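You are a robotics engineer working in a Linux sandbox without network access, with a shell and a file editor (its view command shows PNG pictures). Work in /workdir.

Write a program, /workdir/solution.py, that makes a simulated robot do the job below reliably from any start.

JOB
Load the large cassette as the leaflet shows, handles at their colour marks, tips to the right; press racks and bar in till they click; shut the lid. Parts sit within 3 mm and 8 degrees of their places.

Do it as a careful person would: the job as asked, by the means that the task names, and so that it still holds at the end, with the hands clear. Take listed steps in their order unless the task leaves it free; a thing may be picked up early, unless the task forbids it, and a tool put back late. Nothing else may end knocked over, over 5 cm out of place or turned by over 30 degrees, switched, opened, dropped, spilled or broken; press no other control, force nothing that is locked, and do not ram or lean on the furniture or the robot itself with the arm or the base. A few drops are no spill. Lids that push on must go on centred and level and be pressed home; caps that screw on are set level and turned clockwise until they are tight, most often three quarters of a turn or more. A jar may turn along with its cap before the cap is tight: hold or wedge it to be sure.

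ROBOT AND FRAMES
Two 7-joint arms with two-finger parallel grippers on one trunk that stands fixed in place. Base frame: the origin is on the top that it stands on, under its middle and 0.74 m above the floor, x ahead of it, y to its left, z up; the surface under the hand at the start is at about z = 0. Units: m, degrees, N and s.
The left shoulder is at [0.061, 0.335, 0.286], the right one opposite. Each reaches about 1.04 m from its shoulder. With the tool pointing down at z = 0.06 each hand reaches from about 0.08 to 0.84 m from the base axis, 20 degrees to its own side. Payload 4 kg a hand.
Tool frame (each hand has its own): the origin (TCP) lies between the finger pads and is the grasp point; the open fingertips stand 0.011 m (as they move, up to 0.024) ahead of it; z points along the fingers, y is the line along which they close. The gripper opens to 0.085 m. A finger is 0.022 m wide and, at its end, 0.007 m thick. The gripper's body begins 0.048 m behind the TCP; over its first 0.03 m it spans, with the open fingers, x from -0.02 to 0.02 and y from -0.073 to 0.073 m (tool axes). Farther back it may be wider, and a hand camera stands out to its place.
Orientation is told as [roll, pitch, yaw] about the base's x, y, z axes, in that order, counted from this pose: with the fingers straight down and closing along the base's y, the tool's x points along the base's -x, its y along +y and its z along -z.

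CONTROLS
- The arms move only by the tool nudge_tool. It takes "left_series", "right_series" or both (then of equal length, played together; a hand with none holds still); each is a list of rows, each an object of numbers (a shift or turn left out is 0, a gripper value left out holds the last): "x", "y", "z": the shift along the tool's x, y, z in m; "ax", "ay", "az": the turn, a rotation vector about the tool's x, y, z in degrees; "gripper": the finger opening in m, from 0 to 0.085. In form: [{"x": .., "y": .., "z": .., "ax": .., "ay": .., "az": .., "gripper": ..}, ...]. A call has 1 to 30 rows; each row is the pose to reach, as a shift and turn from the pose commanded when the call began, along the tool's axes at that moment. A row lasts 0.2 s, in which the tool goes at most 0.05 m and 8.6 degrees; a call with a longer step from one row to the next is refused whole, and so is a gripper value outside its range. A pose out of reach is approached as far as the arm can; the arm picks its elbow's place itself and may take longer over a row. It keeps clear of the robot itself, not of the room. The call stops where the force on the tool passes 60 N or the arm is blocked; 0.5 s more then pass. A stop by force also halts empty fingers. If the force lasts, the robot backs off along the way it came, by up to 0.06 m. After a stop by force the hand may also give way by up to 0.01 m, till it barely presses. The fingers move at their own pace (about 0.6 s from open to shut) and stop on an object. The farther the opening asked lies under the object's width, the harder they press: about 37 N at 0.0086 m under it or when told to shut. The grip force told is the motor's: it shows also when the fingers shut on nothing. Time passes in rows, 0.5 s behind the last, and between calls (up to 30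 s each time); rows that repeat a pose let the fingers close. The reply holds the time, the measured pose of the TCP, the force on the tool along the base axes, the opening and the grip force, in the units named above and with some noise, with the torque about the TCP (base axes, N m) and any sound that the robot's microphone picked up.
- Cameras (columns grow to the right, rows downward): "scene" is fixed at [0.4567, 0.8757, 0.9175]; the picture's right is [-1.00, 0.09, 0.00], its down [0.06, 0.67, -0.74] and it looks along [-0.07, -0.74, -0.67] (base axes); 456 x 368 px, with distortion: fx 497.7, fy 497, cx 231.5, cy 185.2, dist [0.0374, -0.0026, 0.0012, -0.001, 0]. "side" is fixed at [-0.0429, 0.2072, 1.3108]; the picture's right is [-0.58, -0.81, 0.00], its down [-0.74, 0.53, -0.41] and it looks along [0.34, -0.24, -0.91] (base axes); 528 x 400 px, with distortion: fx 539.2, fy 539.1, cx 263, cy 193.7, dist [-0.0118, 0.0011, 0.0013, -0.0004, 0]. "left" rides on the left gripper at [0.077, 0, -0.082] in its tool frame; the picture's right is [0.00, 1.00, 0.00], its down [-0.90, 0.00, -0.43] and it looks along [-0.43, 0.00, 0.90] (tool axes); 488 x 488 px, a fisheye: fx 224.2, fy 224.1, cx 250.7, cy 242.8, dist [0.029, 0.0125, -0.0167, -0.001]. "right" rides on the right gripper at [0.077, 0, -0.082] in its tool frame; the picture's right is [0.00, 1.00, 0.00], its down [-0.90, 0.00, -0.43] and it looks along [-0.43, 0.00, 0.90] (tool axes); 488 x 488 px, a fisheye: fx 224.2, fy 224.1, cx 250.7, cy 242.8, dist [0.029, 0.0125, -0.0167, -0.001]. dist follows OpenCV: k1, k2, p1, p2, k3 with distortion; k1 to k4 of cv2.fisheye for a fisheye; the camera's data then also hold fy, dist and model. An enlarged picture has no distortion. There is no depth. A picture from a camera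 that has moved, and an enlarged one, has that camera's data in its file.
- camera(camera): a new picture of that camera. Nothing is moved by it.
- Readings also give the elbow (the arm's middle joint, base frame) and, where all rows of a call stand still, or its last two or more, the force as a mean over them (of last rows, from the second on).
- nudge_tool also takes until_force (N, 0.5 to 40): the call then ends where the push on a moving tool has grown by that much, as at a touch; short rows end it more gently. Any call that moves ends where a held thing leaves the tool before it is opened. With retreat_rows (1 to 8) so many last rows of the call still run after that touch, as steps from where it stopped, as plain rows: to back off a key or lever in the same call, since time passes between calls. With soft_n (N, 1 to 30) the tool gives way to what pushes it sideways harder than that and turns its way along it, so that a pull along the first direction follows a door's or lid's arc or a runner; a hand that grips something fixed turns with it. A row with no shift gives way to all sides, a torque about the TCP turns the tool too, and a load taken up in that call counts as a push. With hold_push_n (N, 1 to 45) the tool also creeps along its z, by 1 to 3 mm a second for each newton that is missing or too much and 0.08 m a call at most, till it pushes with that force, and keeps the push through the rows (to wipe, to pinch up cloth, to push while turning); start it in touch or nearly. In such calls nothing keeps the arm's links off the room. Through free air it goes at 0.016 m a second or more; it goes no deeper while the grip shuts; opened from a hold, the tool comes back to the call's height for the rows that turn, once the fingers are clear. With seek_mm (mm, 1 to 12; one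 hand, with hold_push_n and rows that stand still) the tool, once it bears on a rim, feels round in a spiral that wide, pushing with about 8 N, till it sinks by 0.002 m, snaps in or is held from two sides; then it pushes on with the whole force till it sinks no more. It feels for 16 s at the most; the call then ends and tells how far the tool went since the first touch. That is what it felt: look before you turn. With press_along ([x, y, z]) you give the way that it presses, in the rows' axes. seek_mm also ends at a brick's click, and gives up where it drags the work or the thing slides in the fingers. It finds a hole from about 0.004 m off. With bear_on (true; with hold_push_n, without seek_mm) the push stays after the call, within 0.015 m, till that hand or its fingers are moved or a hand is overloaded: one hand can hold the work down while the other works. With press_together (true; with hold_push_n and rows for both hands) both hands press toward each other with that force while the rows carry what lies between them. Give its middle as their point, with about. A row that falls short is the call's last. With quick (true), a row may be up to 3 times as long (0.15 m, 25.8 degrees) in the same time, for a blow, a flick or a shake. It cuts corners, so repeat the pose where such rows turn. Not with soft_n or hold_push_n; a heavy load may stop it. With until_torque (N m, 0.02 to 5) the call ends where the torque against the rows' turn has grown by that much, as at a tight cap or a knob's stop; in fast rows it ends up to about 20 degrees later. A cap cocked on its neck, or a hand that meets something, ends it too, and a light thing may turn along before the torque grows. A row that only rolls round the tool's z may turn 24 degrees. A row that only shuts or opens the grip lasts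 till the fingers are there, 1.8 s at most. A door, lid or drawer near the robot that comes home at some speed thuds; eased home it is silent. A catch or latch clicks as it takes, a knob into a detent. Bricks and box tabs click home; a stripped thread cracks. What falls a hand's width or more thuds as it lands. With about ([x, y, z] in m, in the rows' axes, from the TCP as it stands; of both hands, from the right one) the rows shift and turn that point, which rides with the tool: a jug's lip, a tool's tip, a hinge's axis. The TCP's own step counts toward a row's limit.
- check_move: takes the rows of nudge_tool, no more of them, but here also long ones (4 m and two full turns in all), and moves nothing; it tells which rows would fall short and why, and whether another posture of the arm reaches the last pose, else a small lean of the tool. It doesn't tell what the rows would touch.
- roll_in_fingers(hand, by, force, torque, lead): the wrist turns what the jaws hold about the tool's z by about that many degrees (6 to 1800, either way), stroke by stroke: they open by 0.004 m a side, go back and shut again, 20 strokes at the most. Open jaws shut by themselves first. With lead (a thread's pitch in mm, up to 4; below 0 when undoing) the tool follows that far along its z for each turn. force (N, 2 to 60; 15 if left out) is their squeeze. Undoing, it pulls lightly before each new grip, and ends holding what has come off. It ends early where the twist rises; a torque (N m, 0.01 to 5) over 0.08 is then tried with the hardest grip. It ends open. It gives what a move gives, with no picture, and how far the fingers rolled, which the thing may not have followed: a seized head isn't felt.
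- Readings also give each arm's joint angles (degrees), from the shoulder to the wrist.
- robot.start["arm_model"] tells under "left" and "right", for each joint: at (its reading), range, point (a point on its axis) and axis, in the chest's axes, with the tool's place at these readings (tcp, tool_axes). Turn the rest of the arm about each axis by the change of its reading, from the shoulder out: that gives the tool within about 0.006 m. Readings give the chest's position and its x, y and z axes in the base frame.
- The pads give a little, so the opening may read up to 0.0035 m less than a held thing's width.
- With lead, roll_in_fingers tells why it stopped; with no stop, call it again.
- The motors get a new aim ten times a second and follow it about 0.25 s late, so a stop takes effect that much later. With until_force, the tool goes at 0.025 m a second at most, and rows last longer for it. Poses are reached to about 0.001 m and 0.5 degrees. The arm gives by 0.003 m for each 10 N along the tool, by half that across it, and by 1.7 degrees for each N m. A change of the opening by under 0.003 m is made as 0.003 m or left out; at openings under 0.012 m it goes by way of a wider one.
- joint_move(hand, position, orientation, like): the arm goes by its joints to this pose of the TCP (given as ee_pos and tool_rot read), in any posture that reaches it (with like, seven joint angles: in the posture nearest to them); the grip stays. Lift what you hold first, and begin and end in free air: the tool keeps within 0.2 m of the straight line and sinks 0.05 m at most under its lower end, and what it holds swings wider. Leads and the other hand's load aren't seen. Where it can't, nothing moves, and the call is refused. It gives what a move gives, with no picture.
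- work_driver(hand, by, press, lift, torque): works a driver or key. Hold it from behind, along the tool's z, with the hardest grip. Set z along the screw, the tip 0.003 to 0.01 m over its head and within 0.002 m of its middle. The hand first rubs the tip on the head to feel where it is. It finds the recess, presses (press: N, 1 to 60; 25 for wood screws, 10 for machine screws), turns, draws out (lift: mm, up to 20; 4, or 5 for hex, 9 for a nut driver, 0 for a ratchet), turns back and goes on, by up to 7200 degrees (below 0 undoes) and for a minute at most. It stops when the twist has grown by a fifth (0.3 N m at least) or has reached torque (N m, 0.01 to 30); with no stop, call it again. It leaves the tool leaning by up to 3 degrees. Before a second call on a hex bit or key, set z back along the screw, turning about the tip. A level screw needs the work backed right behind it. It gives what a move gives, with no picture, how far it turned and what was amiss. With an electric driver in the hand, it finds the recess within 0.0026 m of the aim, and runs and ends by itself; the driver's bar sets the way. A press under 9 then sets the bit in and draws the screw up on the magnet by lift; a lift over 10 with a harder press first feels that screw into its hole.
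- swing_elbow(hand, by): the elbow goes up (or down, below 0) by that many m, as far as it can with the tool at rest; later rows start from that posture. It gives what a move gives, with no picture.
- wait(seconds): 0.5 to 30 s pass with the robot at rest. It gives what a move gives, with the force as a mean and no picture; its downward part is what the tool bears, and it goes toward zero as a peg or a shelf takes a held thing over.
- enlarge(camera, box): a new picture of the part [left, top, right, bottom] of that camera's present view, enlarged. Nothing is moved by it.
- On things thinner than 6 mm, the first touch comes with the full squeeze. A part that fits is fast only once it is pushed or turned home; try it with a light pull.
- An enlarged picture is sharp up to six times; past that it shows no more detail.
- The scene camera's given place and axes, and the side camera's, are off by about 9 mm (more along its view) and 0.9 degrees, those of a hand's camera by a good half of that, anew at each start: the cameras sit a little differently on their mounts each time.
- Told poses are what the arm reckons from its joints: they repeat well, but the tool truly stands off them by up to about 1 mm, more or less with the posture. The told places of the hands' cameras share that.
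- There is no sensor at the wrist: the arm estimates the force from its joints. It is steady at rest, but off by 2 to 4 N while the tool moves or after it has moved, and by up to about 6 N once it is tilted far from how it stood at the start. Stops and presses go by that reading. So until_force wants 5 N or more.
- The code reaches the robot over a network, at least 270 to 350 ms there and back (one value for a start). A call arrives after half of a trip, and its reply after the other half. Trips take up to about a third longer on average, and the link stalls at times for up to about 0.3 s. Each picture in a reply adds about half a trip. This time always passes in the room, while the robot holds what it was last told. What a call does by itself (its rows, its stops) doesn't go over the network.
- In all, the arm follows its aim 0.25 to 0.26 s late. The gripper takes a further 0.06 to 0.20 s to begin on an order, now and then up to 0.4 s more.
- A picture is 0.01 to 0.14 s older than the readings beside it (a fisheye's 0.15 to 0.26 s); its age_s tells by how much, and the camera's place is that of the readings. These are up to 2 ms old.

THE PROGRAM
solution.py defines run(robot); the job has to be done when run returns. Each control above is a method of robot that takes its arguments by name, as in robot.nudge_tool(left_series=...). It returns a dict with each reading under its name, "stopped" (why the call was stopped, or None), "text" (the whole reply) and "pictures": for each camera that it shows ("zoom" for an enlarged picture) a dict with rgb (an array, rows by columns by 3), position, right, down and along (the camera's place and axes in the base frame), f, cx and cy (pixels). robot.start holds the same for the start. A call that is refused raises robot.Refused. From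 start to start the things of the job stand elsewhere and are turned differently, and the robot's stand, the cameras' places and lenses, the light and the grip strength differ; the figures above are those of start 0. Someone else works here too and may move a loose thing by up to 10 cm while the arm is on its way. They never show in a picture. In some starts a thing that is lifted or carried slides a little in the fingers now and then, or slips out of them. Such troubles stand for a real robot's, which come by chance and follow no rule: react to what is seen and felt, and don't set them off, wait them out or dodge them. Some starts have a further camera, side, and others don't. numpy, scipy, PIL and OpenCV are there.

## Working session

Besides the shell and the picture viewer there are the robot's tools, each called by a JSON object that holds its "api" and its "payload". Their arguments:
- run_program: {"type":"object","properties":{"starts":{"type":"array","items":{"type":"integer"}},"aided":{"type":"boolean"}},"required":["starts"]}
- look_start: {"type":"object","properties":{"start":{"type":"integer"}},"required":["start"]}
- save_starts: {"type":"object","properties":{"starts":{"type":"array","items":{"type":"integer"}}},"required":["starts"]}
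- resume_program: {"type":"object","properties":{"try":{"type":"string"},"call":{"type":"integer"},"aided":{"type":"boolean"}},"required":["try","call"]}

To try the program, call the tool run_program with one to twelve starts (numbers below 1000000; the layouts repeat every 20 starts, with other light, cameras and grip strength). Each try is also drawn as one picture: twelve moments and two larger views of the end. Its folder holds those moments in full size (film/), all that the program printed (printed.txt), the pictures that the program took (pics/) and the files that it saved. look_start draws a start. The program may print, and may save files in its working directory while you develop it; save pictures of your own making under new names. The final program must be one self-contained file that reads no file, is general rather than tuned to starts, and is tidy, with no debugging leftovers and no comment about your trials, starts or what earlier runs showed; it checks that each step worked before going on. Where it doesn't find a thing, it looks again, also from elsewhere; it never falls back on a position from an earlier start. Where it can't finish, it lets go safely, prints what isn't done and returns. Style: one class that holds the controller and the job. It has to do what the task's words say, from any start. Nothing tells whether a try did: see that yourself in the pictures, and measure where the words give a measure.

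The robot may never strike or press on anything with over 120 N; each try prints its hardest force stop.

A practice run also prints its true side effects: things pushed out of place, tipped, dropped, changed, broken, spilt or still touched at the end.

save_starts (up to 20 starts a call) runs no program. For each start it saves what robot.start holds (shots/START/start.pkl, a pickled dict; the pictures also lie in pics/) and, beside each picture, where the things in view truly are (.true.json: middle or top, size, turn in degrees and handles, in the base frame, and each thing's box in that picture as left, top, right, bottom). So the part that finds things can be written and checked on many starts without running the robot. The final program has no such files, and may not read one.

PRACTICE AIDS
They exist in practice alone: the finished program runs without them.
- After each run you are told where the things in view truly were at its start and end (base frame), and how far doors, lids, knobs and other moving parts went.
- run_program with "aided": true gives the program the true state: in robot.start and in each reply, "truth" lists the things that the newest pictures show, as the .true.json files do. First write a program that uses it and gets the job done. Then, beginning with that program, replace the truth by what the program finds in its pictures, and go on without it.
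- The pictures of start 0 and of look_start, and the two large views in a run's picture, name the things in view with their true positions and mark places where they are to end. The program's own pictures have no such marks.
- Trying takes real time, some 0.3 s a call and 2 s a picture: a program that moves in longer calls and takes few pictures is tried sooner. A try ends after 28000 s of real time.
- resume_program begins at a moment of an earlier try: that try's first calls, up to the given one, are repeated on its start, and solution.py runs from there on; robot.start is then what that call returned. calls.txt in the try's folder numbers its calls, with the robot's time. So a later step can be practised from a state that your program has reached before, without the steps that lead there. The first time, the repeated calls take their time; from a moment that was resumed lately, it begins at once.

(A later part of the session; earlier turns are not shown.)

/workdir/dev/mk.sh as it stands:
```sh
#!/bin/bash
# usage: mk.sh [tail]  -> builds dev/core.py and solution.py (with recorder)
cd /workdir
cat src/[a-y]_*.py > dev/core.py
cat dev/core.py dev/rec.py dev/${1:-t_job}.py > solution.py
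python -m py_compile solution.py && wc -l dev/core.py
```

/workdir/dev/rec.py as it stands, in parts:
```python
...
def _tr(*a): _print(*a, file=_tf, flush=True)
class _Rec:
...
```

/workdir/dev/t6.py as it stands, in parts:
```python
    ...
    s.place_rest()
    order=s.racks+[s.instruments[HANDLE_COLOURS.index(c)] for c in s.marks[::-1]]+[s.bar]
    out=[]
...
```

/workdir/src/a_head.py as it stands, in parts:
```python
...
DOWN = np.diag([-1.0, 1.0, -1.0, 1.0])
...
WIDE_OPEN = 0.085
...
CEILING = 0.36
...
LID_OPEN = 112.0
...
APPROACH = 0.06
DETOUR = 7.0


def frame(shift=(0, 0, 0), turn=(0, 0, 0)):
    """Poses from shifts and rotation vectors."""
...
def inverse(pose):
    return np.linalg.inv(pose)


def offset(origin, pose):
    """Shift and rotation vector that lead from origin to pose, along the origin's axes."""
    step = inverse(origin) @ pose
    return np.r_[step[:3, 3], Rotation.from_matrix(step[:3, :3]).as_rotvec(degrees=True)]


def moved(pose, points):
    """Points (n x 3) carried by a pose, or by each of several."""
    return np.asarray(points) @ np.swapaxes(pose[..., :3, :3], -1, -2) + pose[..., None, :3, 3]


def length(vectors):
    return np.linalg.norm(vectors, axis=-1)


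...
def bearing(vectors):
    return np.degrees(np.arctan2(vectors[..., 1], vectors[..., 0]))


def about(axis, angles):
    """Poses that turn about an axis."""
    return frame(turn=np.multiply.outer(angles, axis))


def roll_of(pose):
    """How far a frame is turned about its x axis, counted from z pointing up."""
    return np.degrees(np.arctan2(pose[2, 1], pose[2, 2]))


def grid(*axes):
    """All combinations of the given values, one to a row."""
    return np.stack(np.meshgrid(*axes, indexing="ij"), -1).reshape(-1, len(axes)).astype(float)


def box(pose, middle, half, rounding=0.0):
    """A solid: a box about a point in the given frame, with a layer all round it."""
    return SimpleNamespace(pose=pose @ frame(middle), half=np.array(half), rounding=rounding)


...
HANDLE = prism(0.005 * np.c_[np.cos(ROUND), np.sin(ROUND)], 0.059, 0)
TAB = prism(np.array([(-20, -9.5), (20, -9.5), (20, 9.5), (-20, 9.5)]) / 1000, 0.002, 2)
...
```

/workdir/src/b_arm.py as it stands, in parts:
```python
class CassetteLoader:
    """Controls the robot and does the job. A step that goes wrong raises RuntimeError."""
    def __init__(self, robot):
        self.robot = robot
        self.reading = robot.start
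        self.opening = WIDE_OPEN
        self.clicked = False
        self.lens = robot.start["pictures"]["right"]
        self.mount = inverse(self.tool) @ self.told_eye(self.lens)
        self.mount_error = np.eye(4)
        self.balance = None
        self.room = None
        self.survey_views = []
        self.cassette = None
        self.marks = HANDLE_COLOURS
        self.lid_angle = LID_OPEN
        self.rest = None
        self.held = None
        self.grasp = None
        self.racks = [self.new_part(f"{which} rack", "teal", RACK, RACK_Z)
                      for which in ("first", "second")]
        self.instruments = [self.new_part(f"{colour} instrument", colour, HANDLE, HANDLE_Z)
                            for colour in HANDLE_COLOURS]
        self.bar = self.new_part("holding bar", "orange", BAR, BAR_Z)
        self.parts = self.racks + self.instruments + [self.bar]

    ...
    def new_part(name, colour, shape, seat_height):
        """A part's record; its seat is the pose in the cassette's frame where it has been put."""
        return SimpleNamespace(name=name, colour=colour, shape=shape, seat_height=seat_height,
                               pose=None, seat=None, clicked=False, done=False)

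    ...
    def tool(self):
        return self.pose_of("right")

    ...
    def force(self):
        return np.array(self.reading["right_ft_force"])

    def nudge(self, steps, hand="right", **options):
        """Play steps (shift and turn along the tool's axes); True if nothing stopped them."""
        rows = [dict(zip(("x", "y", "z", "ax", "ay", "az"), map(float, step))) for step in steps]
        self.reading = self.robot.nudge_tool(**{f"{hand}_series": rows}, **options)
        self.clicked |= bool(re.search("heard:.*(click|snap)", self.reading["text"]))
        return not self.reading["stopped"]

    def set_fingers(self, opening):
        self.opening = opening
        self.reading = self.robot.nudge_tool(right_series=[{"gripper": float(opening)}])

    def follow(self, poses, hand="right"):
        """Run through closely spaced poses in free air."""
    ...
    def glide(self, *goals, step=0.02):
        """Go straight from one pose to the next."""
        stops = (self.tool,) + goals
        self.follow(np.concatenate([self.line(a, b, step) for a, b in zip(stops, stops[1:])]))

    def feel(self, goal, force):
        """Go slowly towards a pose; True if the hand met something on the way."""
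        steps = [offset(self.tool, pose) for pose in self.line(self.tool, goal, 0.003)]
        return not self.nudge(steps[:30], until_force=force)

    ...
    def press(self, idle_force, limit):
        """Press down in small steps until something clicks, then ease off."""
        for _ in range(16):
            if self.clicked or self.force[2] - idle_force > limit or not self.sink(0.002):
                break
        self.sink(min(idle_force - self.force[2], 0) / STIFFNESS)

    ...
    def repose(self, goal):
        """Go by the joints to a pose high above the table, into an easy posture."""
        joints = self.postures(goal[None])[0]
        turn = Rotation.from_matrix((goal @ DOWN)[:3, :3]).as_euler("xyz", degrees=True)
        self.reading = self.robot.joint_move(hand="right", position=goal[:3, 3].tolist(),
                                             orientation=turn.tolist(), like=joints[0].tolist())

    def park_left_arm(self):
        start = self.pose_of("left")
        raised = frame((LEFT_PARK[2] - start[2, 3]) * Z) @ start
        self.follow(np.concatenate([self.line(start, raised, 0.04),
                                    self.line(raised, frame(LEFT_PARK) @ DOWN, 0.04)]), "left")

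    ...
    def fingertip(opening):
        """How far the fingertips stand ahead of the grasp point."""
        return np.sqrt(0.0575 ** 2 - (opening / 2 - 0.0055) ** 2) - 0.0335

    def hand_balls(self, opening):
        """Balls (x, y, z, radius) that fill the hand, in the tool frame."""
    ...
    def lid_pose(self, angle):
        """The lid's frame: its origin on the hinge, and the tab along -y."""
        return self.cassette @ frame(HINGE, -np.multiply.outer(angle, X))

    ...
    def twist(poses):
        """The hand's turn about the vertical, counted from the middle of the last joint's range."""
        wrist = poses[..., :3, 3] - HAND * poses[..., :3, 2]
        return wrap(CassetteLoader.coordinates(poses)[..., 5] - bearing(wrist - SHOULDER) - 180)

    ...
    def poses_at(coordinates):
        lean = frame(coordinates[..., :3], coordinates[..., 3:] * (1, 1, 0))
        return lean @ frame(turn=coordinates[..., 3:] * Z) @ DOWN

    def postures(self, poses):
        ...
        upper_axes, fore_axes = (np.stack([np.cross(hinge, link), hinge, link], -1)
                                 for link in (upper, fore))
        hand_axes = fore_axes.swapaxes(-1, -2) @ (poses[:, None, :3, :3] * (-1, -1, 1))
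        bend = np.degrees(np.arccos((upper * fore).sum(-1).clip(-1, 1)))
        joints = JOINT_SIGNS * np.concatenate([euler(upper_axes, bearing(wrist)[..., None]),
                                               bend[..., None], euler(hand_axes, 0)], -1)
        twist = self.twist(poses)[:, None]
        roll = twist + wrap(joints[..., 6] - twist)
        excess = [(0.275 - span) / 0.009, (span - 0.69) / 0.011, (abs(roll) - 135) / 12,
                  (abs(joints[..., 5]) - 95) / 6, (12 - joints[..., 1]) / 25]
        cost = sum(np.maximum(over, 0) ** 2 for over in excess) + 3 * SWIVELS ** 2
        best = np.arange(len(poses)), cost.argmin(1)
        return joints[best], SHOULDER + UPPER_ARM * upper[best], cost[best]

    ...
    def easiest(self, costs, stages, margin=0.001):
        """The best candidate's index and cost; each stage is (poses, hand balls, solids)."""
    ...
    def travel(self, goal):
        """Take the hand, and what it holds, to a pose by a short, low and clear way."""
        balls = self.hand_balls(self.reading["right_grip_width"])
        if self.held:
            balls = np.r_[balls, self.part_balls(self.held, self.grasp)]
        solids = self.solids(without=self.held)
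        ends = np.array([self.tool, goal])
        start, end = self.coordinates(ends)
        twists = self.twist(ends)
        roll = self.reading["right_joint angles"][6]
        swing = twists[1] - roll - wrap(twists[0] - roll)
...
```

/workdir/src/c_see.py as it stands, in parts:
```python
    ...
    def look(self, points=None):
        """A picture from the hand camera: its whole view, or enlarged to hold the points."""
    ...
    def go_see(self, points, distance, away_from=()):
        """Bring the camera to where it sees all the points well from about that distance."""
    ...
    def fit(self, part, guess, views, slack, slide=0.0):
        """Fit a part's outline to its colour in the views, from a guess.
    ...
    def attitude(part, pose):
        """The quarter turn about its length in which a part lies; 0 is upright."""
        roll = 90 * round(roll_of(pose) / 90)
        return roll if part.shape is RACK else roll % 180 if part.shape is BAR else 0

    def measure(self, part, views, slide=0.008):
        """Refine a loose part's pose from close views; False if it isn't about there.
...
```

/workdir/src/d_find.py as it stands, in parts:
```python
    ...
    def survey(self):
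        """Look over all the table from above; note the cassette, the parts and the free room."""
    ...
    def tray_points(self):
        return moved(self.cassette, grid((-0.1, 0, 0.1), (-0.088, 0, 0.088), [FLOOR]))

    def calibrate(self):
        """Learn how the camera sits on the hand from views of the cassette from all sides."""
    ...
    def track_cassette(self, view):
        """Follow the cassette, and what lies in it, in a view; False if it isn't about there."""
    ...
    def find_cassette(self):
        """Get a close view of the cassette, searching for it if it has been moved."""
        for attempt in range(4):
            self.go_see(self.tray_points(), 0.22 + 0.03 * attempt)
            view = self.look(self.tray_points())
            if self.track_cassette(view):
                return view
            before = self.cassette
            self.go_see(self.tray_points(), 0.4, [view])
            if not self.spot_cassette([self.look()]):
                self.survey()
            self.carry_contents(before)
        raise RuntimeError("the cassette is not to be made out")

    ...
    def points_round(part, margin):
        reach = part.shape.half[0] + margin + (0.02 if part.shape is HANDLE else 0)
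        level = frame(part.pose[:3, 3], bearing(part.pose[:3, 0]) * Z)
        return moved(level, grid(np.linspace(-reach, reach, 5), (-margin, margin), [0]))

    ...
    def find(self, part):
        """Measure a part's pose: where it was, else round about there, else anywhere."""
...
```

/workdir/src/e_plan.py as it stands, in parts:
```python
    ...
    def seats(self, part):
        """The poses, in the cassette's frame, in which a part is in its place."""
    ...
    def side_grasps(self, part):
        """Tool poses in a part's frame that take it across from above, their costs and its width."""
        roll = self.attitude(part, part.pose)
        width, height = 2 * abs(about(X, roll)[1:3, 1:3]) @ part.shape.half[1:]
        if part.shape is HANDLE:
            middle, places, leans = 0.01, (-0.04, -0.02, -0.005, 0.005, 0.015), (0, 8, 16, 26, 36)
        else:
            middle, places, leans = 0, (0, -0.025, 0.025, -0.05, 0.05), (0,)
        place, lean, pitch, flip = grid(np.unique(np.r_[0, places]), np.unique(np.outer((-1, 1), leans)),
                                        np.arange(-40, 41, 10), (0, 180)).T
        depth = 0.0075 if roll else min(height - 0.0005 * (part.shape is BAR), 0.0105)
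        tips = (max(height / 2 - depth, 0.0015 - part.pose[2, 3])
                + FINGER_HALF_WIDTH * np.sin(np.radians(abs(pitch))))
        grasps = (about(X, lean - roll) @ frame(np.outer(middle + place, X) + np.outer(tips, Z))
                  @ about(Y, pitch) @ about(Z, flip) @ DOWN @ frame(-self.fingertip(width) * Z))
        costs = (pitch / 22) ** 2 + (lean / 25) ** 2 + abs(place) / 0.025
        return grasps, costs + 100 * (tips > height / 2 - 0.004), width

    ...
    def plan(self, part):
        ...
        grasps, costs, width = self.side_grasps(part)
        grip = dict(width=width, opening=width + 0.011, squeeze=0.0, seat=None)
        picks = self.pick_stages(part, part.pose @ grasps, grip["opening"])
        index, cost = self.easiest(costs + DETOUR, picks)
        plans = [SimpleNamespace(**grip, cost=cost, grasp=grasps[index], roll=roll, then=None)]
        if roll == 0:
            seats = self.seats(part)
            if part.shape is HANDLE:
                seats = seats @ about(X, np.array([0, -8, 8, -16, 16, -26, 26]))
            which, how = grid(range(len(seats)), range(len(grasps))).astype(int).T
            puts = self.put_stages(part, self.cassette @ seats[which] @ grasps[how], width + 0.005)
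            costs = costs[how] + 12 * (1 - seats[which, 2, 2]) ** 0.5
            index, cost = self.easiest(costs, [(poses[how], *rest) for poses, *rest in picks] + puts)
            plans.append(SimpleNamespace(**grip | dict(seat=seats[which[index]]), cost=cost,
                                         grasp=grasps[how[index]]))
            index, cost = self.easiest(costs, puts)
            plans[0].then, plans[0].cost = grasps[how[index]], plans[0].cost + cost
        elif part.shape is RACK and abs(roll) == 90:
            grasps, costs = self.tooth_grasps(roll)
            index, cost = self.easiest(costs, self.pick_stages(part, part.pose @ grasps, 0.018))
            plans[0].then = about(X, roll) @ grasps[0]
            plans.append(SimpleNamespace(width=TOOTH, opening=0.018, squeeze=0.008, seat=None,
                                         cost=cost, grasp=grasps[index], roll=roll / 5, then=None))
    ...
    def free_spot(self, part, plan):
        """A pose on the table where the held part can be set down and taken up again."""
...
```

View /workdir/v/a.png

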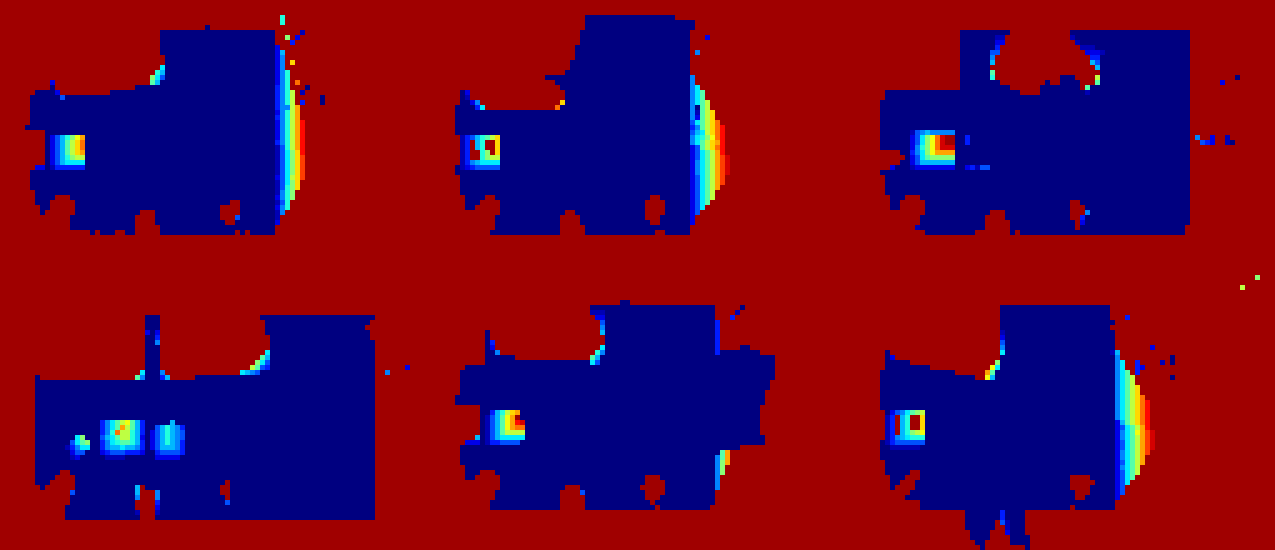

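```bash
cd /workdir; python - <<'EOF'
s=open('/workdir/src/e_plan.py').read()
s=s.replace("""        costs = (pitch / 22) ** 2 + (lean / 25) ** 2 + abs(place) / 0.025
        return grasps, costs + 100 * (tips > height / 2 - 0.004), width""","""        return grasps, (pitch / 20) ** 2 + (lean / 25) ** 2 + abs(place) / 0.025, width""")
s=s.replace("(0, 8, 16, 26, 36)","(0, 7, 14, 21, 30)")
s=s.replace("np.array([0, -8, 8, -16, 16, -26, 26])","np.array([0, -7, 7, -14, 14, -21, 21])")
s=s.replace("12 * (1 - seats[which, 2, 2]) ** 0.5","10 * abs(seats[which, 2, 1])")
open('/workdir/src/e_plan.py','w').write(s)
s=open('/workdir/src/b_arm.py').read()
s=s.replace("(abs(roll) - 135) / 12","(abs(roll) - 142) / 11")
open('/workdir/src/b_arm.py','w').write(s)
EOF
cat > src/f_do.py <<'EOF'

    # ------------------------------------------------------------------ handling a part

    def holds(self):
        return self.reading["right_grip_width"] > self.opening + 0.003

    def pick(self, part, plan):
        """Take a part as planned, after a last look at it, and lift it."""
        self.travel(part.pose @ plan.grasp @ frame(-APPROACH * Z))
        self.set_fingers(plan.opening)
        expected = part.pose
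        if not self.measure(part, [self.look(self.points_round(part, 0.02))]):
            raise RuntimeError("it is no longer where it was")
        change = offset(expected, part.pose)
        if length(change[:3]) > 0.008 or length(change[3:]) > 6:
            raise RuntimeError("it has moved")
        goal = part.pose @ plan.grasp
        self.glide(goal @ frame(-0.03 * Z), step=0.015)
        if self.feel(goal, 9):
            raise RuntimeError("the fingers met something")
        self.set_fingers(plan.squeeze)
        if abs(self.reading["right_grip_width"] + 0.001 - plan.width) > 0.0035:
            raise RuntimeError("the fingers missed it")
        self.held, self.grasp, part.seat = part, plan.grasp, None
        lifted = frame(0.012 * Z) @ goal
        self.glide(lifted, lifted @ frame(-0.04 * Z), step=0.01)

    def check_grasp(self, view, slide):
        """Measure how the held part sits in the fingers now."""
        part = self.held
        axes = abs(self.grasp[:3, :3])
        turns = axes @ (0.7, 4, 0.7) * (0.01 if part.shape is HANDLE else 1, 1, 1)
        pose, overlap, _ = self.fit(part, self.tool @ inverse(self.grasp), [view],
                                    np.r_[axes @ (0.005, 0.001, 0.002), turns], slide)
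        if not self.holds() or overlap < 0.6:
            raise RuntimeError("it is not in the fingers as it should be")
        part.pose, self.grasp = pose, inverse(pose) @ self.tool

    def held_points(self):
        """Points about the half of the held part that the camera sees."""
        return moved(self.tool, grid((-0.04, 0.11), (-0.08, 0.08), (0, 0.06)))

    def let_go(self, opening):
        """Open the fingers a little and draw them back along themselves."""
        self.set_fingers(opening)
        self.held.pose, self.held = self.tool @ inverse(self.grasp), None
        self.glide(self.tool @ frame(-0.02 * Z), step=0.005)
        self.glide(self.tool @ frame(-0.03 * Z))

    def set_aside(self, part, plan):
        """Set the held part down on a free spot of the table, rolled as planned."""
        self.check_grasp(self.look(self.held_points()), 0.04 * (plan.squeeze == 0))
        spot = self.free_spot(part, plan)
        self.travel(frame(APPROACH * Z) @ spot @ self.grasp)
        self.check_grasp(self.look(self.held_points()), 0.012 * (plan.squeeze == 0))
        self.glide(frame(0.015 * Z) @ spot @ self.grasp, step=0.015)
        self.feel(spot @ self.grasp, 7)
        self.let_go(plan.opening)
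        lying = about(X, 90 * round(plan.roll / 90))
        part.pose = frame((*spot[:2, 3], abs(lying[2, :3]) @ part.shape.half),
                          bearing(spot[:3, 0]) * Z) @ lying

    def insert(self, part, plan):
        """Bring the held part to its seat, measuring both on the way, and press it home."""
        aside = -np.copysign(0.02, plan.seat[1, 3]) * (part.shape is HANDLE)

        def above_seat(height, across=0.0):
            return self.cassette @ frame((0, across, height)) @ plan.seat @ self.grasp

        self.travel(above_seat(APPROACH, aside))
        for height, slide in ((0.02, 0.04), (0.02, 0.008)):
            view = self.look(self.held_points())
            self.check_grasp(view, slide)
            if not self.track_cassette(view):
                raise RuntimeError("the cassette is no longer where it was")
            self.glide(above_seat(height, aside if slide > 0.01 else 0), step=0.01)
        idle_force = self.force[2]
        self.clicked = False
        self.feel(above_seat(-0.0005), 8)
        if self.tool[2, 3] - above_seat(0)[2, 3] > 0.004:
            raise RuntimeError("it does not go in")
        if part.shape is not HANDLE:
            self.press(idle_force, 32)
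        part.seat, part.clicked = plan.seat, self.clicked
        self.let_go(plan.width + 0.005)

    def press_on(self, points, solids, limit):
        """Press with the shut fingertips on the handiest of some points; True if it clicked."""
        options = grid(range(len(points)), (0, 15, -15, 30, -30), (0, 15, -15, 30, -30),
                       np.arange(0, 360, 15))
        poses = self.poses_at(np.c_[points[options[:, 0].astype(int)], options[:, 1:]])
        poses = frame(np.outer(0.002 + abs(poses[:, 2, :2]) @ (0.011, 0.007), Z)) @ poses
        poses = poses @ frame(-self.fingertip(0) * Z)
        balls = self.hand_balls(0)
        best, _ = self.easiest(options[:, 0] + (length(options[:, 1:3]) / 15) ** 2,
                               [(poses, balls, solids)])
        self.set_fingers(0)
        self.travel(frame(0.03 * Z) @ poses[best])
        idle_force, self.clicked = self.force[2], False
        self.feel(frame(-0.006 * Z) @ poses[best], 6)
        self.press(idle_force, limit)
        self.glide(frame(0.04 * Z) @ self.tool)
        return self.clicked

    def in_place(self, part):
        """Whether a part, as last measured, is well within the tolerance of a seat."""
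        for seat in self.seats(part):
            error = offset(self.cassette @ seat, part.pose)
            if length(error[:3]) < 0.0022 and length(error[3:]) < 4:
                part.seat = seat
                return True
        return False

    def load(self, part):
        """Get a part into its place, however it lies, trying anew after each setback."""
        plan = None
        for _ in range(ATTEMPTS):
            try:
                if self.held:
                    plan.roll = self.attitude(part, self.cassette @ plan.seat) if False else plan.roll
                    self.set_aside(part, plan)
                if self.cassette_in_doubt or part.seat is not None:
                    view = self.find_cassette()
                if part.seat is None or not self.measure(part, [view]):
                    self.find(part)
                if not self.in_place(part):
                    plan = self.plan(part)
                    self.pick(part, plan)
                    if plan.seat is None:
                        self.set_aside(part, plan)
                    else:
                        self.insert(part, plan)
                elif part.shape is HANDLE or part.clicked:
                    part.done = True
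                    return
                else:
                    top = np.outer((0, 0.05, -0.05), X) + part.shape.half * Z
                    part.clicked = self.press_on(moved(part.pose, top), self.solids(part), 48)
            except (RuntimeError, self.robot.Refused) as setback:
                print(f"{part.name}: {setback}")
                self.back_off()
        raise RuntimeError(f"the {part.name} could not be put in place")

    def back_off(self):
        """After a setback: note whether a part is still held, and draw the hand back."""
        self.cassette_in_doubt = True
        if self.held and not self.holds():
            self.held.pose = self.tool @ inverse(self.grasp)
            self.held.pose[2, 3] = 0.01
            self.held = None
        if not self.held and self.holds():
            self.set_fingers(min(self.reading["right_grip_width"] + 0.006, WIDE_OPEN))
        if self.tool[2, 3] < 0.12:
            away = -0.01 * (self.tool[2, :3] * -1 if self.held else Z)
            self.nudge([np.r_[count * away, 0, 0, 0] for count in range(1, 6)])
EOF
cat > src/g_job.py <<'EOF'

    # ------------------------------------------------------------------ the lid

    def find_lid(self):
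        """Measure how far the lid is open by its tab; returns the tab's pose."""
        tab = self.new_part("tab", "teal", TAB, 0)
        angles = np.arange(0, LID_OPEN + 9, 2)
        poses = self.lid_pose(angles) @ frame(-0.1905 * Y)
        views = []
        for distance in (0.2, 0.3, 0.3):
            points = moved(self.lid_pose(self.lid_angle), grid((-0.04, 0.04), (-0.19, -0.21), [0]))
            self.go_see(points, distance, views)
            views.append(self.look(None if views else points))
            view = views[-1]
            overlaps = [self.overlap(view, view.masks["teal"], view.blind, TAB, pose)[0]
                        for pose in poses]
            best = np.argmax(overlaps)
            pose, overlap, _ = self.fit(tab, poses[best], [view], (0.004, 0.001, 0.004, 1, 1, 1))
            if overlap > 0.6:
                hinged = moved(inverse(self.lid_pose(0)), [pose[:3, 3]])[0]
                self.lid_angle = np.degrees(np.arctan2(hinged[2], -hinged[1]))
                return pose
        raise RuntimeError("the lid's tab is not to be seen")

    def swing_lid(self):
        """Pinch the tab by its sides and lead the lid down along its arc."""
        shares = np.linspace(0, 1, 31)
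        lids = self.lid_pose(self.lid_angle + shares * (5 - self.lid_angle))
        first, last, flip = grid(np.arange(-40, 61, 10), np.arange(-50, 41, 10), (-90, 90)).T
        leans = first + np.outer(shares, last - first)
        turns = (self.cassette * (1, 1, 1, 0) + np.diag([0, 0, 0, 1])) @ about(X, leans)
        pinch = frame(-0.004 * Y + 0.0175 * Z) @ about(Z, flip) @ DOWN
        paths = frame(moved(lids, [-0.196 * Y])) @ turns @ pinch
        balls, solids = self.hand_balls(0.05), self.solids(lid=False)
        stages = [(paths[0] @ frame(-0.04 * Z), balls, solids)]
        stages += [(poses, balls, solids + [box(lid, (0, -0.092, 0), (0.102, 0.09, 0.001))])
                   for poses, lid in zip(paths[::5], lids[::5])]
        twists = self.twist(paths)
        costs = (first / 30) ** 2 + (last / 30) ** 2 + 50 * (abs(np.diff(twists, axis=0)).max(0) > 90)
        path = paths[:, self.easiest(costs, stages)[0]]
        self.set_fingers(0.064)
        self.travel(path[0] @ frame(-0.04 * Z))
        if self.feel(path[0], 8):
            raise RuntimeError("the fingers met something")
        self.set_fingers(0.035)
        if not self.holds():
            raise RuntimeError("the fingers missed the tab")
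        self.follow(path[1:])
        self.lid_angle = 3
        self.set_fingers(0.064)
        self.glide(self.tool @ frame(-0.05 * Z))

    def shut_lid(self):
        latched = False
        for _ in range(ATTEMPTS):
            try:
                if self.lid_angle > 60:
                    self.find_cassette()
                tab = self.find_lid()
                if self.lid_angle > 12:
                    self.swing_lid()
                elif not latched:
                    points = moved(tab, [(x, 0.02, 0.002) for x in (0, 0.02, -0.02)])
                    latched = self.press_on(points, self.solids(lid=False), 45)
                else:
                    return
            except (RuntimeError, self.robot.Refused) as setback:
                print(f"lid: {setback}")
                self.back_off()
        raise RuntimeError("the lid could not be shut")

    # ------------------------------------------------------------------ the job

    def get_ready(self):
        self.park_left_arm()
        self.glide(frame((CEILING + 0.04 - self.tool[2, 3]) * Z) @ self.tool, step=0.04)
        self.repose(frame((0.42, -0.2, CEILING + 0.04), 200 * Z) @ DOWN)
        for _ in range(3):
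            try:
                self.survey()
                self.calibrate()
                return
            except RuntimeError as setback:
                print(f"looking round: {setback}")
        raise RuntimeError("the cassette could not be found")

    def do_job(self):
        self.get_ready()
        by_colour = {part.colour: part for part in self.instruments}
        # The end rows come first: there the hand must lean over the next row.
        order = [by_colour[self.marks[row]] for row in (0, 5, 4, 3, 2, 1)]
        for part in self.racks + order + [self.bar]:
            self.load(part)
        self.shut_lid()
        self.go_see(self.tray_points(), 0.35)
EOF
python - <<'EOF'
s=open('/workdir/src/a_head.py').read()
s=s.replace("DETOUR = 7.0\n","DETOUR = 7.0\nATTEMPTS = 10\n")
open('/workdir/src/a_head.py','w').write(s)
s=open('/workdir/src/b_arm.py').read()
s=s.replace("        self.cassette = None\n","        self.cassette = None\n        self.cassette_in_doubt = False\n")
open('/workdir/src/b_arm.py','w').write(s)
s=open('/workdir/src/d_find.py').read()
s=s.replace("""            if self.track_cassette(view):
                return view""","""            if self.track_cassette(view):
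                self.cassette_in_doubt = False
                return view""")
open('/workdir/src/d_find.py','w').write(s)
s=open('/workdir/src/f_do.py').read()
s=s.replace("""                    plan.roll = self.attitude(part, self.cassette @ plan.seat) if False else plan.roll
""","")
s=s.replace("away = -0.01 * (self.tool[2, :3] * -1 if self.held else Z)","away = 0.01 * (self.tool[2, :3] if self.held else -Z)")
open('/workdir/src/f_do.py','w').write(s)
s=open('/workdir/src/e_plan.py').read()
s=s.replace("""            plans.append(SimpleNamespace(**grip | dict(seat=seats[which[index]]), cost=cost,
                                         grasp=grasps[how[index]]))""","""            plans.append(SimpleNamespace(**grip | dict(seat=seats[which[index]]), cost=cost,
                                         grasp=grasps[how[index]], roll=0, then=None))""")
open('/workdir/src/e_plan.py','w').write(s)
EOF
cat > dev/t_job.py <<'EOF'


def _fmt(v):
    if isinstance(v, np.ndarray) and v.shape == (4, 4):
        return 'P(%.4f %.4f %.4f y%.1f p%.1f r%.1f)' % (*v[:3, 3], bearing(v[:3, 0]), np.degrees(np.arcsin(v[2, 0].clip(-1, 1))), roll_of(v))
    if isinstance(v, SimpleNamespace):
        if hasattr(v, 'name'): return v.name + ' ' + _fmt(v.pose)
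        if hasattr(v, 'squeeze'): return 'plan c=%.1f seat=%s roll=%s g=%s' % (v.cost, _fmt(v.seat), v.roll, _fmt(v.grasp))
        return '.'
    if isinstance(v, (tuple, list)): return '[' + ' '.join(_fmt(x) for x in v[:4]) + ']'
    if isinstance(v, (float, np.floating)): return '%.3f' % v
    if isinstance(v, np.ndarray): return '~'
    return str(v)
def _wrap(name):
    f = getattr(CassetteLoader, name)
    def g(self, *a, **k):
        if name in ('load', 'pick', 'insert', 'set_aside', 'shut_lid', 'survey', 'swing_lid', 'press_on', 'find_cassette', 'find'): _tr('>>', name, _fmt(a[:1]))
        try: r = f(self, *a, **k)
        except RuntimeError as e:
            _tr('  !!', name, e); raise
        if name in ('measure', 'plan', 'fit_cassette', 'check_grasp', 'in_place', 'free_spot', 'find_lid', 'spot'):
            ex = _fmt(self.cassette) if name == 'fit_cassette' else 'in tool ' + _fmt(DOWN @ inverse(self.grasp)) if name == 'check_grasp' else self.lid_angle if name == 'find_lid' else ''
            if name == 'in_place': ex = [np.round(offset(self.cassette @ t, a[0].pose) * (1e3, 1e3, 1e3, 1, 1, 1), 1).tolist() for t in self.seats(a[0]) if length(offset(self.cassette @ t, a[0].pose)[:3]) < 0.02 and abs(offset(self.cassette @ t, a[0].pose)[5]) < 60]
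            _tr('  ', name, _fmt(a[0]) if a and hasattr(a[0], 'name') else '', '->', _fmt(r), ex, 'ov=%.2f/%.2f' % self._ov if name in ('measure', 'check_grasp', 'find_lid') else '')
        if name == 'fit': self._ov = r[1:]
        return r
    setattr(CassetteLoader, name, g)
for _n in ('load', 'pick', 'insert', 'set_aside', 'shut_lid', 'survey', 'swing_lid', 'press_on', 'find_cassette', 'find', 'measure', 'plan', 'fit_cassette', 'check_grasp', 'in_place', 'free_spot', 'find_lid', 'fit', 'spot'): _wrap(_n)


def run(robot):
    s = CassetteLoader(_Rec(robot))
    try:
        s.do_job()
        print('DONE t=%.0f' % s.reading['time_s'])
    except Exception:
        print(_tb.format_exc()[-600:])
EOF
dev/mk.sh; cd dev; sed -i 's/for c in s.marks\[::-1\]\]/for c in [s.marks[i] for i in (0,5,4,3,2,1)]]/' t6.py; python t6.py 0 3 4 8 9 14 15 17 18 19
```

```text
1386 dev/core.py
start 0 rest True map 0.1s
   fir 0.0 [0.41 -0.36 lean 10 tw 85] ASIDE r18 [0.57 -0.15 lean 62 tw 68]0.1s
   bla 4.4 [0.34 0.07 lean 24 tw 56][0.31 -0.23 lean 34 tw 129]0.8s
   blu 8.5 [0.36 0.07 lean 14 tw 56][0.31 -0.12 lean 35 tw 177]1.6s
   pur 4.5 [0.31 0.05 lean 7 tw 59][0.32 -0.21 lean 0 tw 158]0.8s
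start 3 rest True map 0.3s
   fir 1.0 [0.16 -0.66 lean 0 tw -7] ASIDE r-18 [0.46 0.07 lean 72 tw -56]0.1s
   bla 9.7 [0.33 -0.20 lean 10 tw 54] ASIDE r0 [0.36 -0.04 lean 10 tw -26]1.8s
   bla 7.6 [0.34 -0.04 lean 20 tw 139][0.36 -0.47 lean 29 tw -4]1.3s
   blu 3.8 [0.35 -0.20 lean 23 tw 40][0.34 -0.37 lean 36 tw -145]0.6s
   red 3.3 [0.27 -0.21 lean 10 tw 48][0.35 -0.41 lean 17 tw -156]0.3s
start 4 rest True map 0.1s
   sec 0.0 [0.08 -0.71 lean 10 tw 53] ASIDE r18 [0.50 -0.63 lean 62 tw 61]0.1s
   bla 9.6 [0.32 -0.34 lean 7 tw 89] ASIDE r0 [0.50 -0.56 lean 7 tw 1]1.8s
   bla 7.4 [0.48 -0.54 lean 20 tw 175][0.28 -0.62 lean 29 tw 29]1.4s
   blu 4.9 [0.35 -0.32 lean 21 tw 63][0.24 -0.51 lean 34 tw -105]0.5s
   red 4.3 [0.26 -0.32 lean 21 tw 63][0.24 -0.56 lean 21 tw -103]0.3s
start 8 rest True map 0.1s
   sec 0.0 [0.38 -0.10 lean 10 tw -64] ASIDE r18 [0.44 -0.08 lean 62 tw 77]0.1s
   bla 5.5 [0.23 0.08 lean 17 tw 32][0.20 -0.17 lean 36 tw 111]0.6s
   blu 10.1 [0.25 0.10 lean 10 tw 25] ASIDE r0 [0.41 0.03 lean 10 tw 40]1.9s
   blu 6.4 [0.41 -0.00 lean 30 tw -117][0.20 -0.06 lean 36 tw -20]1.1s
   red 7.8 [0.16 0.10 lean 10 tw 15] ASIDE r0 [0.41 0.03 lean 10 tw 40]1.7s
   gre 3.3 [0.29 0.10 lean 17 tw -138][0.19 -0.13 lean 10 tw -42]0.4s
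   pur 8.2 [0.19 0.10 lean 10 tw 18] ASIDE r0 [0.41 0.03 lean 10 tw 40]1.8s
start 9 rest True map 0.1s
   fir 0.2 [0.17 -0.56 lean 10 tw 67] ASIDE r18 [0.64 -0.34 lean 62 tw -51]0.1s
   sec 9.2 [0.19 -0.39 lean 30 tw -18] ASIDE r90 [0.24 -0.18 lean 30 tw -34]0.1s
   sec 0.0 [0.23 -0.16 lean 10 tw 24] ASIDE r18 [0.64 -0.34 lean 62 tw -51]0.1s
   bla 4.9 [0.33 -0.02 lean 21 tw 24][0.44 -0.27 lean 34 tw 23]0.9s
start 14 rest True map 0.1s
   fir 8.0 [0.23 -0.33 lean 20 tw 3] ASIDE r-90 [0.45 -0.11 lean 20 tw -37]0.1s
   fir 0.0 [0.44 -0.12 lean 10 tw -129] ASIDE r-18 [0.50 -0.12 lean 62 tw 64]0.1s
   sec 2.5 [0.30 -0.23 lean 10 tw -73] ASIDE r-18 [0.48 -0.11 lean 62 tw 61]0.1s
   bla 4.5 [0.26 0.19 lean 17 tw 41][0.15 -0.04 lean 36 tw 40]0.7s
   blu 7.8 [0.28 0.20 lean 17 tw 29][0.26 -0.03 lean 30 tw 6]1.3s
start 15 rest True map 0.1s
   fir 0.6 [0.42 -0.39 lean 5 tw -72] ASIDE r-18 [0.49 0.14 lean 67 tw -53]0.1s
   sec 14.1 [0.09 -0.08 lean 0 tw -152] ASIDE r-90 [0.48 0.19 lean 0 tw -142]0.1s
   sec 0.0 [0.46 0.14 lean 10 tw 126] ASIDE r-18 [0.46 0.17 lean 62 tw -58]0.1s
   bla 5.1 [0.29 0.12 lean 24 tw -124][0.29 -0.15 lean 34 tw -98]0.8s
   blu 3.4 [0.30 0.15 lean 23 tw 29][0.39 -0.10 lean 36 tw 40]0.6s
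start 17 rest True map 0.1s
   fir 0.0 [0.28 -0.45 lean 10 tw -45] ASIDE r-18 [0.67 -0.14 lean 62 tw -53]0.1s
   sec 9.2 [0.20 -0.21 lean 20 tw 33] ASIDE r-90 [0.33 -0.02 lean 20 tw -16]0.1s
   sec 0.0 [0.29 -0.02 lean 10 tw 59] ASIDE r-18 [0.67 -0.14 lean 62 tw -53]0.1s
   bla 5.1 [0.29 0.12 lean 24 tw 56][0.49 -0.14 lean 34 tw -75]1.2s
   hol 12.2 [0.50 -0.36 lean 30 tw 4] ASIDE r0 [0.33 -0.03 lean 30 tw -35]0.2s
start 18 rest True map 0.3s
   sec 1.0 [0.14 -0.04 lean 0 tw 110] ASIDE r-18 [0.16 0.19 lean 72 tw 52]0.1s
   bla 5.3 [0.34 0.11 lean 21 tw 78][0.33 -0.14 lean 34 tw 77]1.1s
start 19 rest True map 0.1s
   fir 5.6 [0.15 -0.57 lean 0 tw 173] ASIDE r18 [0.60 -0.36 lean 72 tw 80]0.1s
   sec 0.0 [0.38 -0.53 lean 10 tw -73] ASIDE r-18 [0.57 -0.43 lean 62 tw 70]0.1s
   bla 3.9 [0.18 -0.04 lean 24 tw 43][0.27 -0.29 lean 34 tw 73]0.6s
   blu 7.0 [0.21 -0.03 lean 30 tw 32][0.38 -0.29 lean 36 tw 44]1.8s
```

{"api": "run_program", "payload": {"starts": [0], "aided": true}}

```text
start 0: the program ran to its end; ended at 316 s after 161 calls; force stops 0; side effects: none; picture: runs/008_start0/film.png
truly, at the start (base frame, m): large steel cassette middle [0.323, -0.176, 0.018], turned 4.0 degrees; blue mirror middle [0.37, 0.057, 0.019], turned -66.0 degrees; yellow probe middle [0.427, 0.087, 0.019], turned -66.0 degrees; red scaler middle [0.28, 0.022, 0.019], turned -66.0 degrees; green plugger middle [0.397, 0.074, 0.019], turned -66.0 degrees; purple burnisher middle [0.309, 0.035, 0.019], turned -66.0 degrees; black spatula middle [0.34, 0.045, 0.019], turned -66.0 degrees; notched rack middle [0.3, -0.308, 0.009], turned -90.0 degrees; notched rack middle [0.408, -0.374, 0.006], turned -90.0 degrees; orange holding bar middle [0.285, -0.437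, 0.005], turned -87.0 degrees; leaflet middle [0.622, 0.156, 0.133], turned -79.0 degrees; large cassette lid middle [0.314, -0.049, 0.125], turned to 112.0 degrees (shut 0.0, open 112.0); instrument rest middle [0.347, 0.067, 0.01], turned -66.0 degrees; mouth prop middle [0.35, -0.7, 0.129], turned 110.0 degrees; red waste tray middle [0.28, 0.31, 0.014], turned -90.0 degrees; ultraviolet cabinet door middle [0.433, -0.774, 0.237], turned to 0.0 degrees (shut 0.0, open 110.0)
truly, at the end (base frame, m): large steel cassette middle [0.323, -0.176, 0.018], turned 4.0 degrees; blue mirror middle [0.37, 0.057, 0.019], turned -66.0 degrees; yellow probe middle [0.427, 0.087, 0.019], turned -66.0 degrees; red scaler middle [0.28, 0.022, 0.019], turned -66.0 degrees; green plugger middle [0.397, 0.074, 0.019], turned -66.0 degrees; purple burnisher middle [0.309, 0.035, 0.019], turned -66.0 degrees; black spatula middle [0.34, 0.045, 0.019], turned -66.0 degrees; notched rack middle [0.3, -0.308, 0.009], turned -90.0 degrees; notched rack middle [0.286, -0.178, 0.015], turned 4.0 degrees; orange holding bar middle [0.285, -0.437, 0.005], turned -87.0 degrees; green trap lid middle [0.29, 0.5, 0.107], turned -90.0 degrees; mouth prop middle [0.35, -0.7, 0.129], turned 110.0 degrees; large cassette lid middle [0.314, -0.048, 0.125], turned to 112.0 degrees (shut 0.0, open 112.0); suction trap middle [0.29, 0.5, 0.049], turned -90.0 degrees; ultraviolet cabinet door middle [0.433, -0.774, 0.237], turned to 0.0 degrees (shut 0.0, open 110.0)
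truly, parts that move: large cassette lid turns from 0 (shut) to 112 (open) degrees: 112 at the start, 112 to 112 on the way, 112 at the end; ultraviolet cabinet door turns from 0 (shut) to 110 (open) degrees: 0 at the start, 0 to 0 on the way, 0 at the end
first rack: stopped in row 5 (right hand): the held thing left the tool; the commanded pose is now the measured one
first rack: the fingers missed it
first rack: the fingers missed it
first rack: it is not in the fingers as it should be
first rack: stopped in row 10 (right hand): the held thing left the tool; the commanded pose is now the measured one
second rack: the arm fell short
second rack: the arm fell short
second rack: the arm fell short
second rack: the arm fell short
second rack: the arm fell short
second rack: the arm fell short
second rack: the arm fell short
second rack: the arm fell short
second rack: the arm fell short
second rack: the arm fell short
Traceback (most recent call last):
  File "solution.py", line 1445, in run
    s.do_job()
    ~~~~~~~~^^
  File "solution.py", line 1384, in do_job
    self.load(part)
    ~~~~~~~~~^^^^^^
  File "solution.py", line 1429, in g
    try: r = f(self, *a, **k)
             ~^^^^^^^^^^^^^^^
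  File "solution.py", line 1278, in load
    raise RuntimeError(f"the {part.name} could not be put in place")
RuntimeError: the second rack could not be put in place
```

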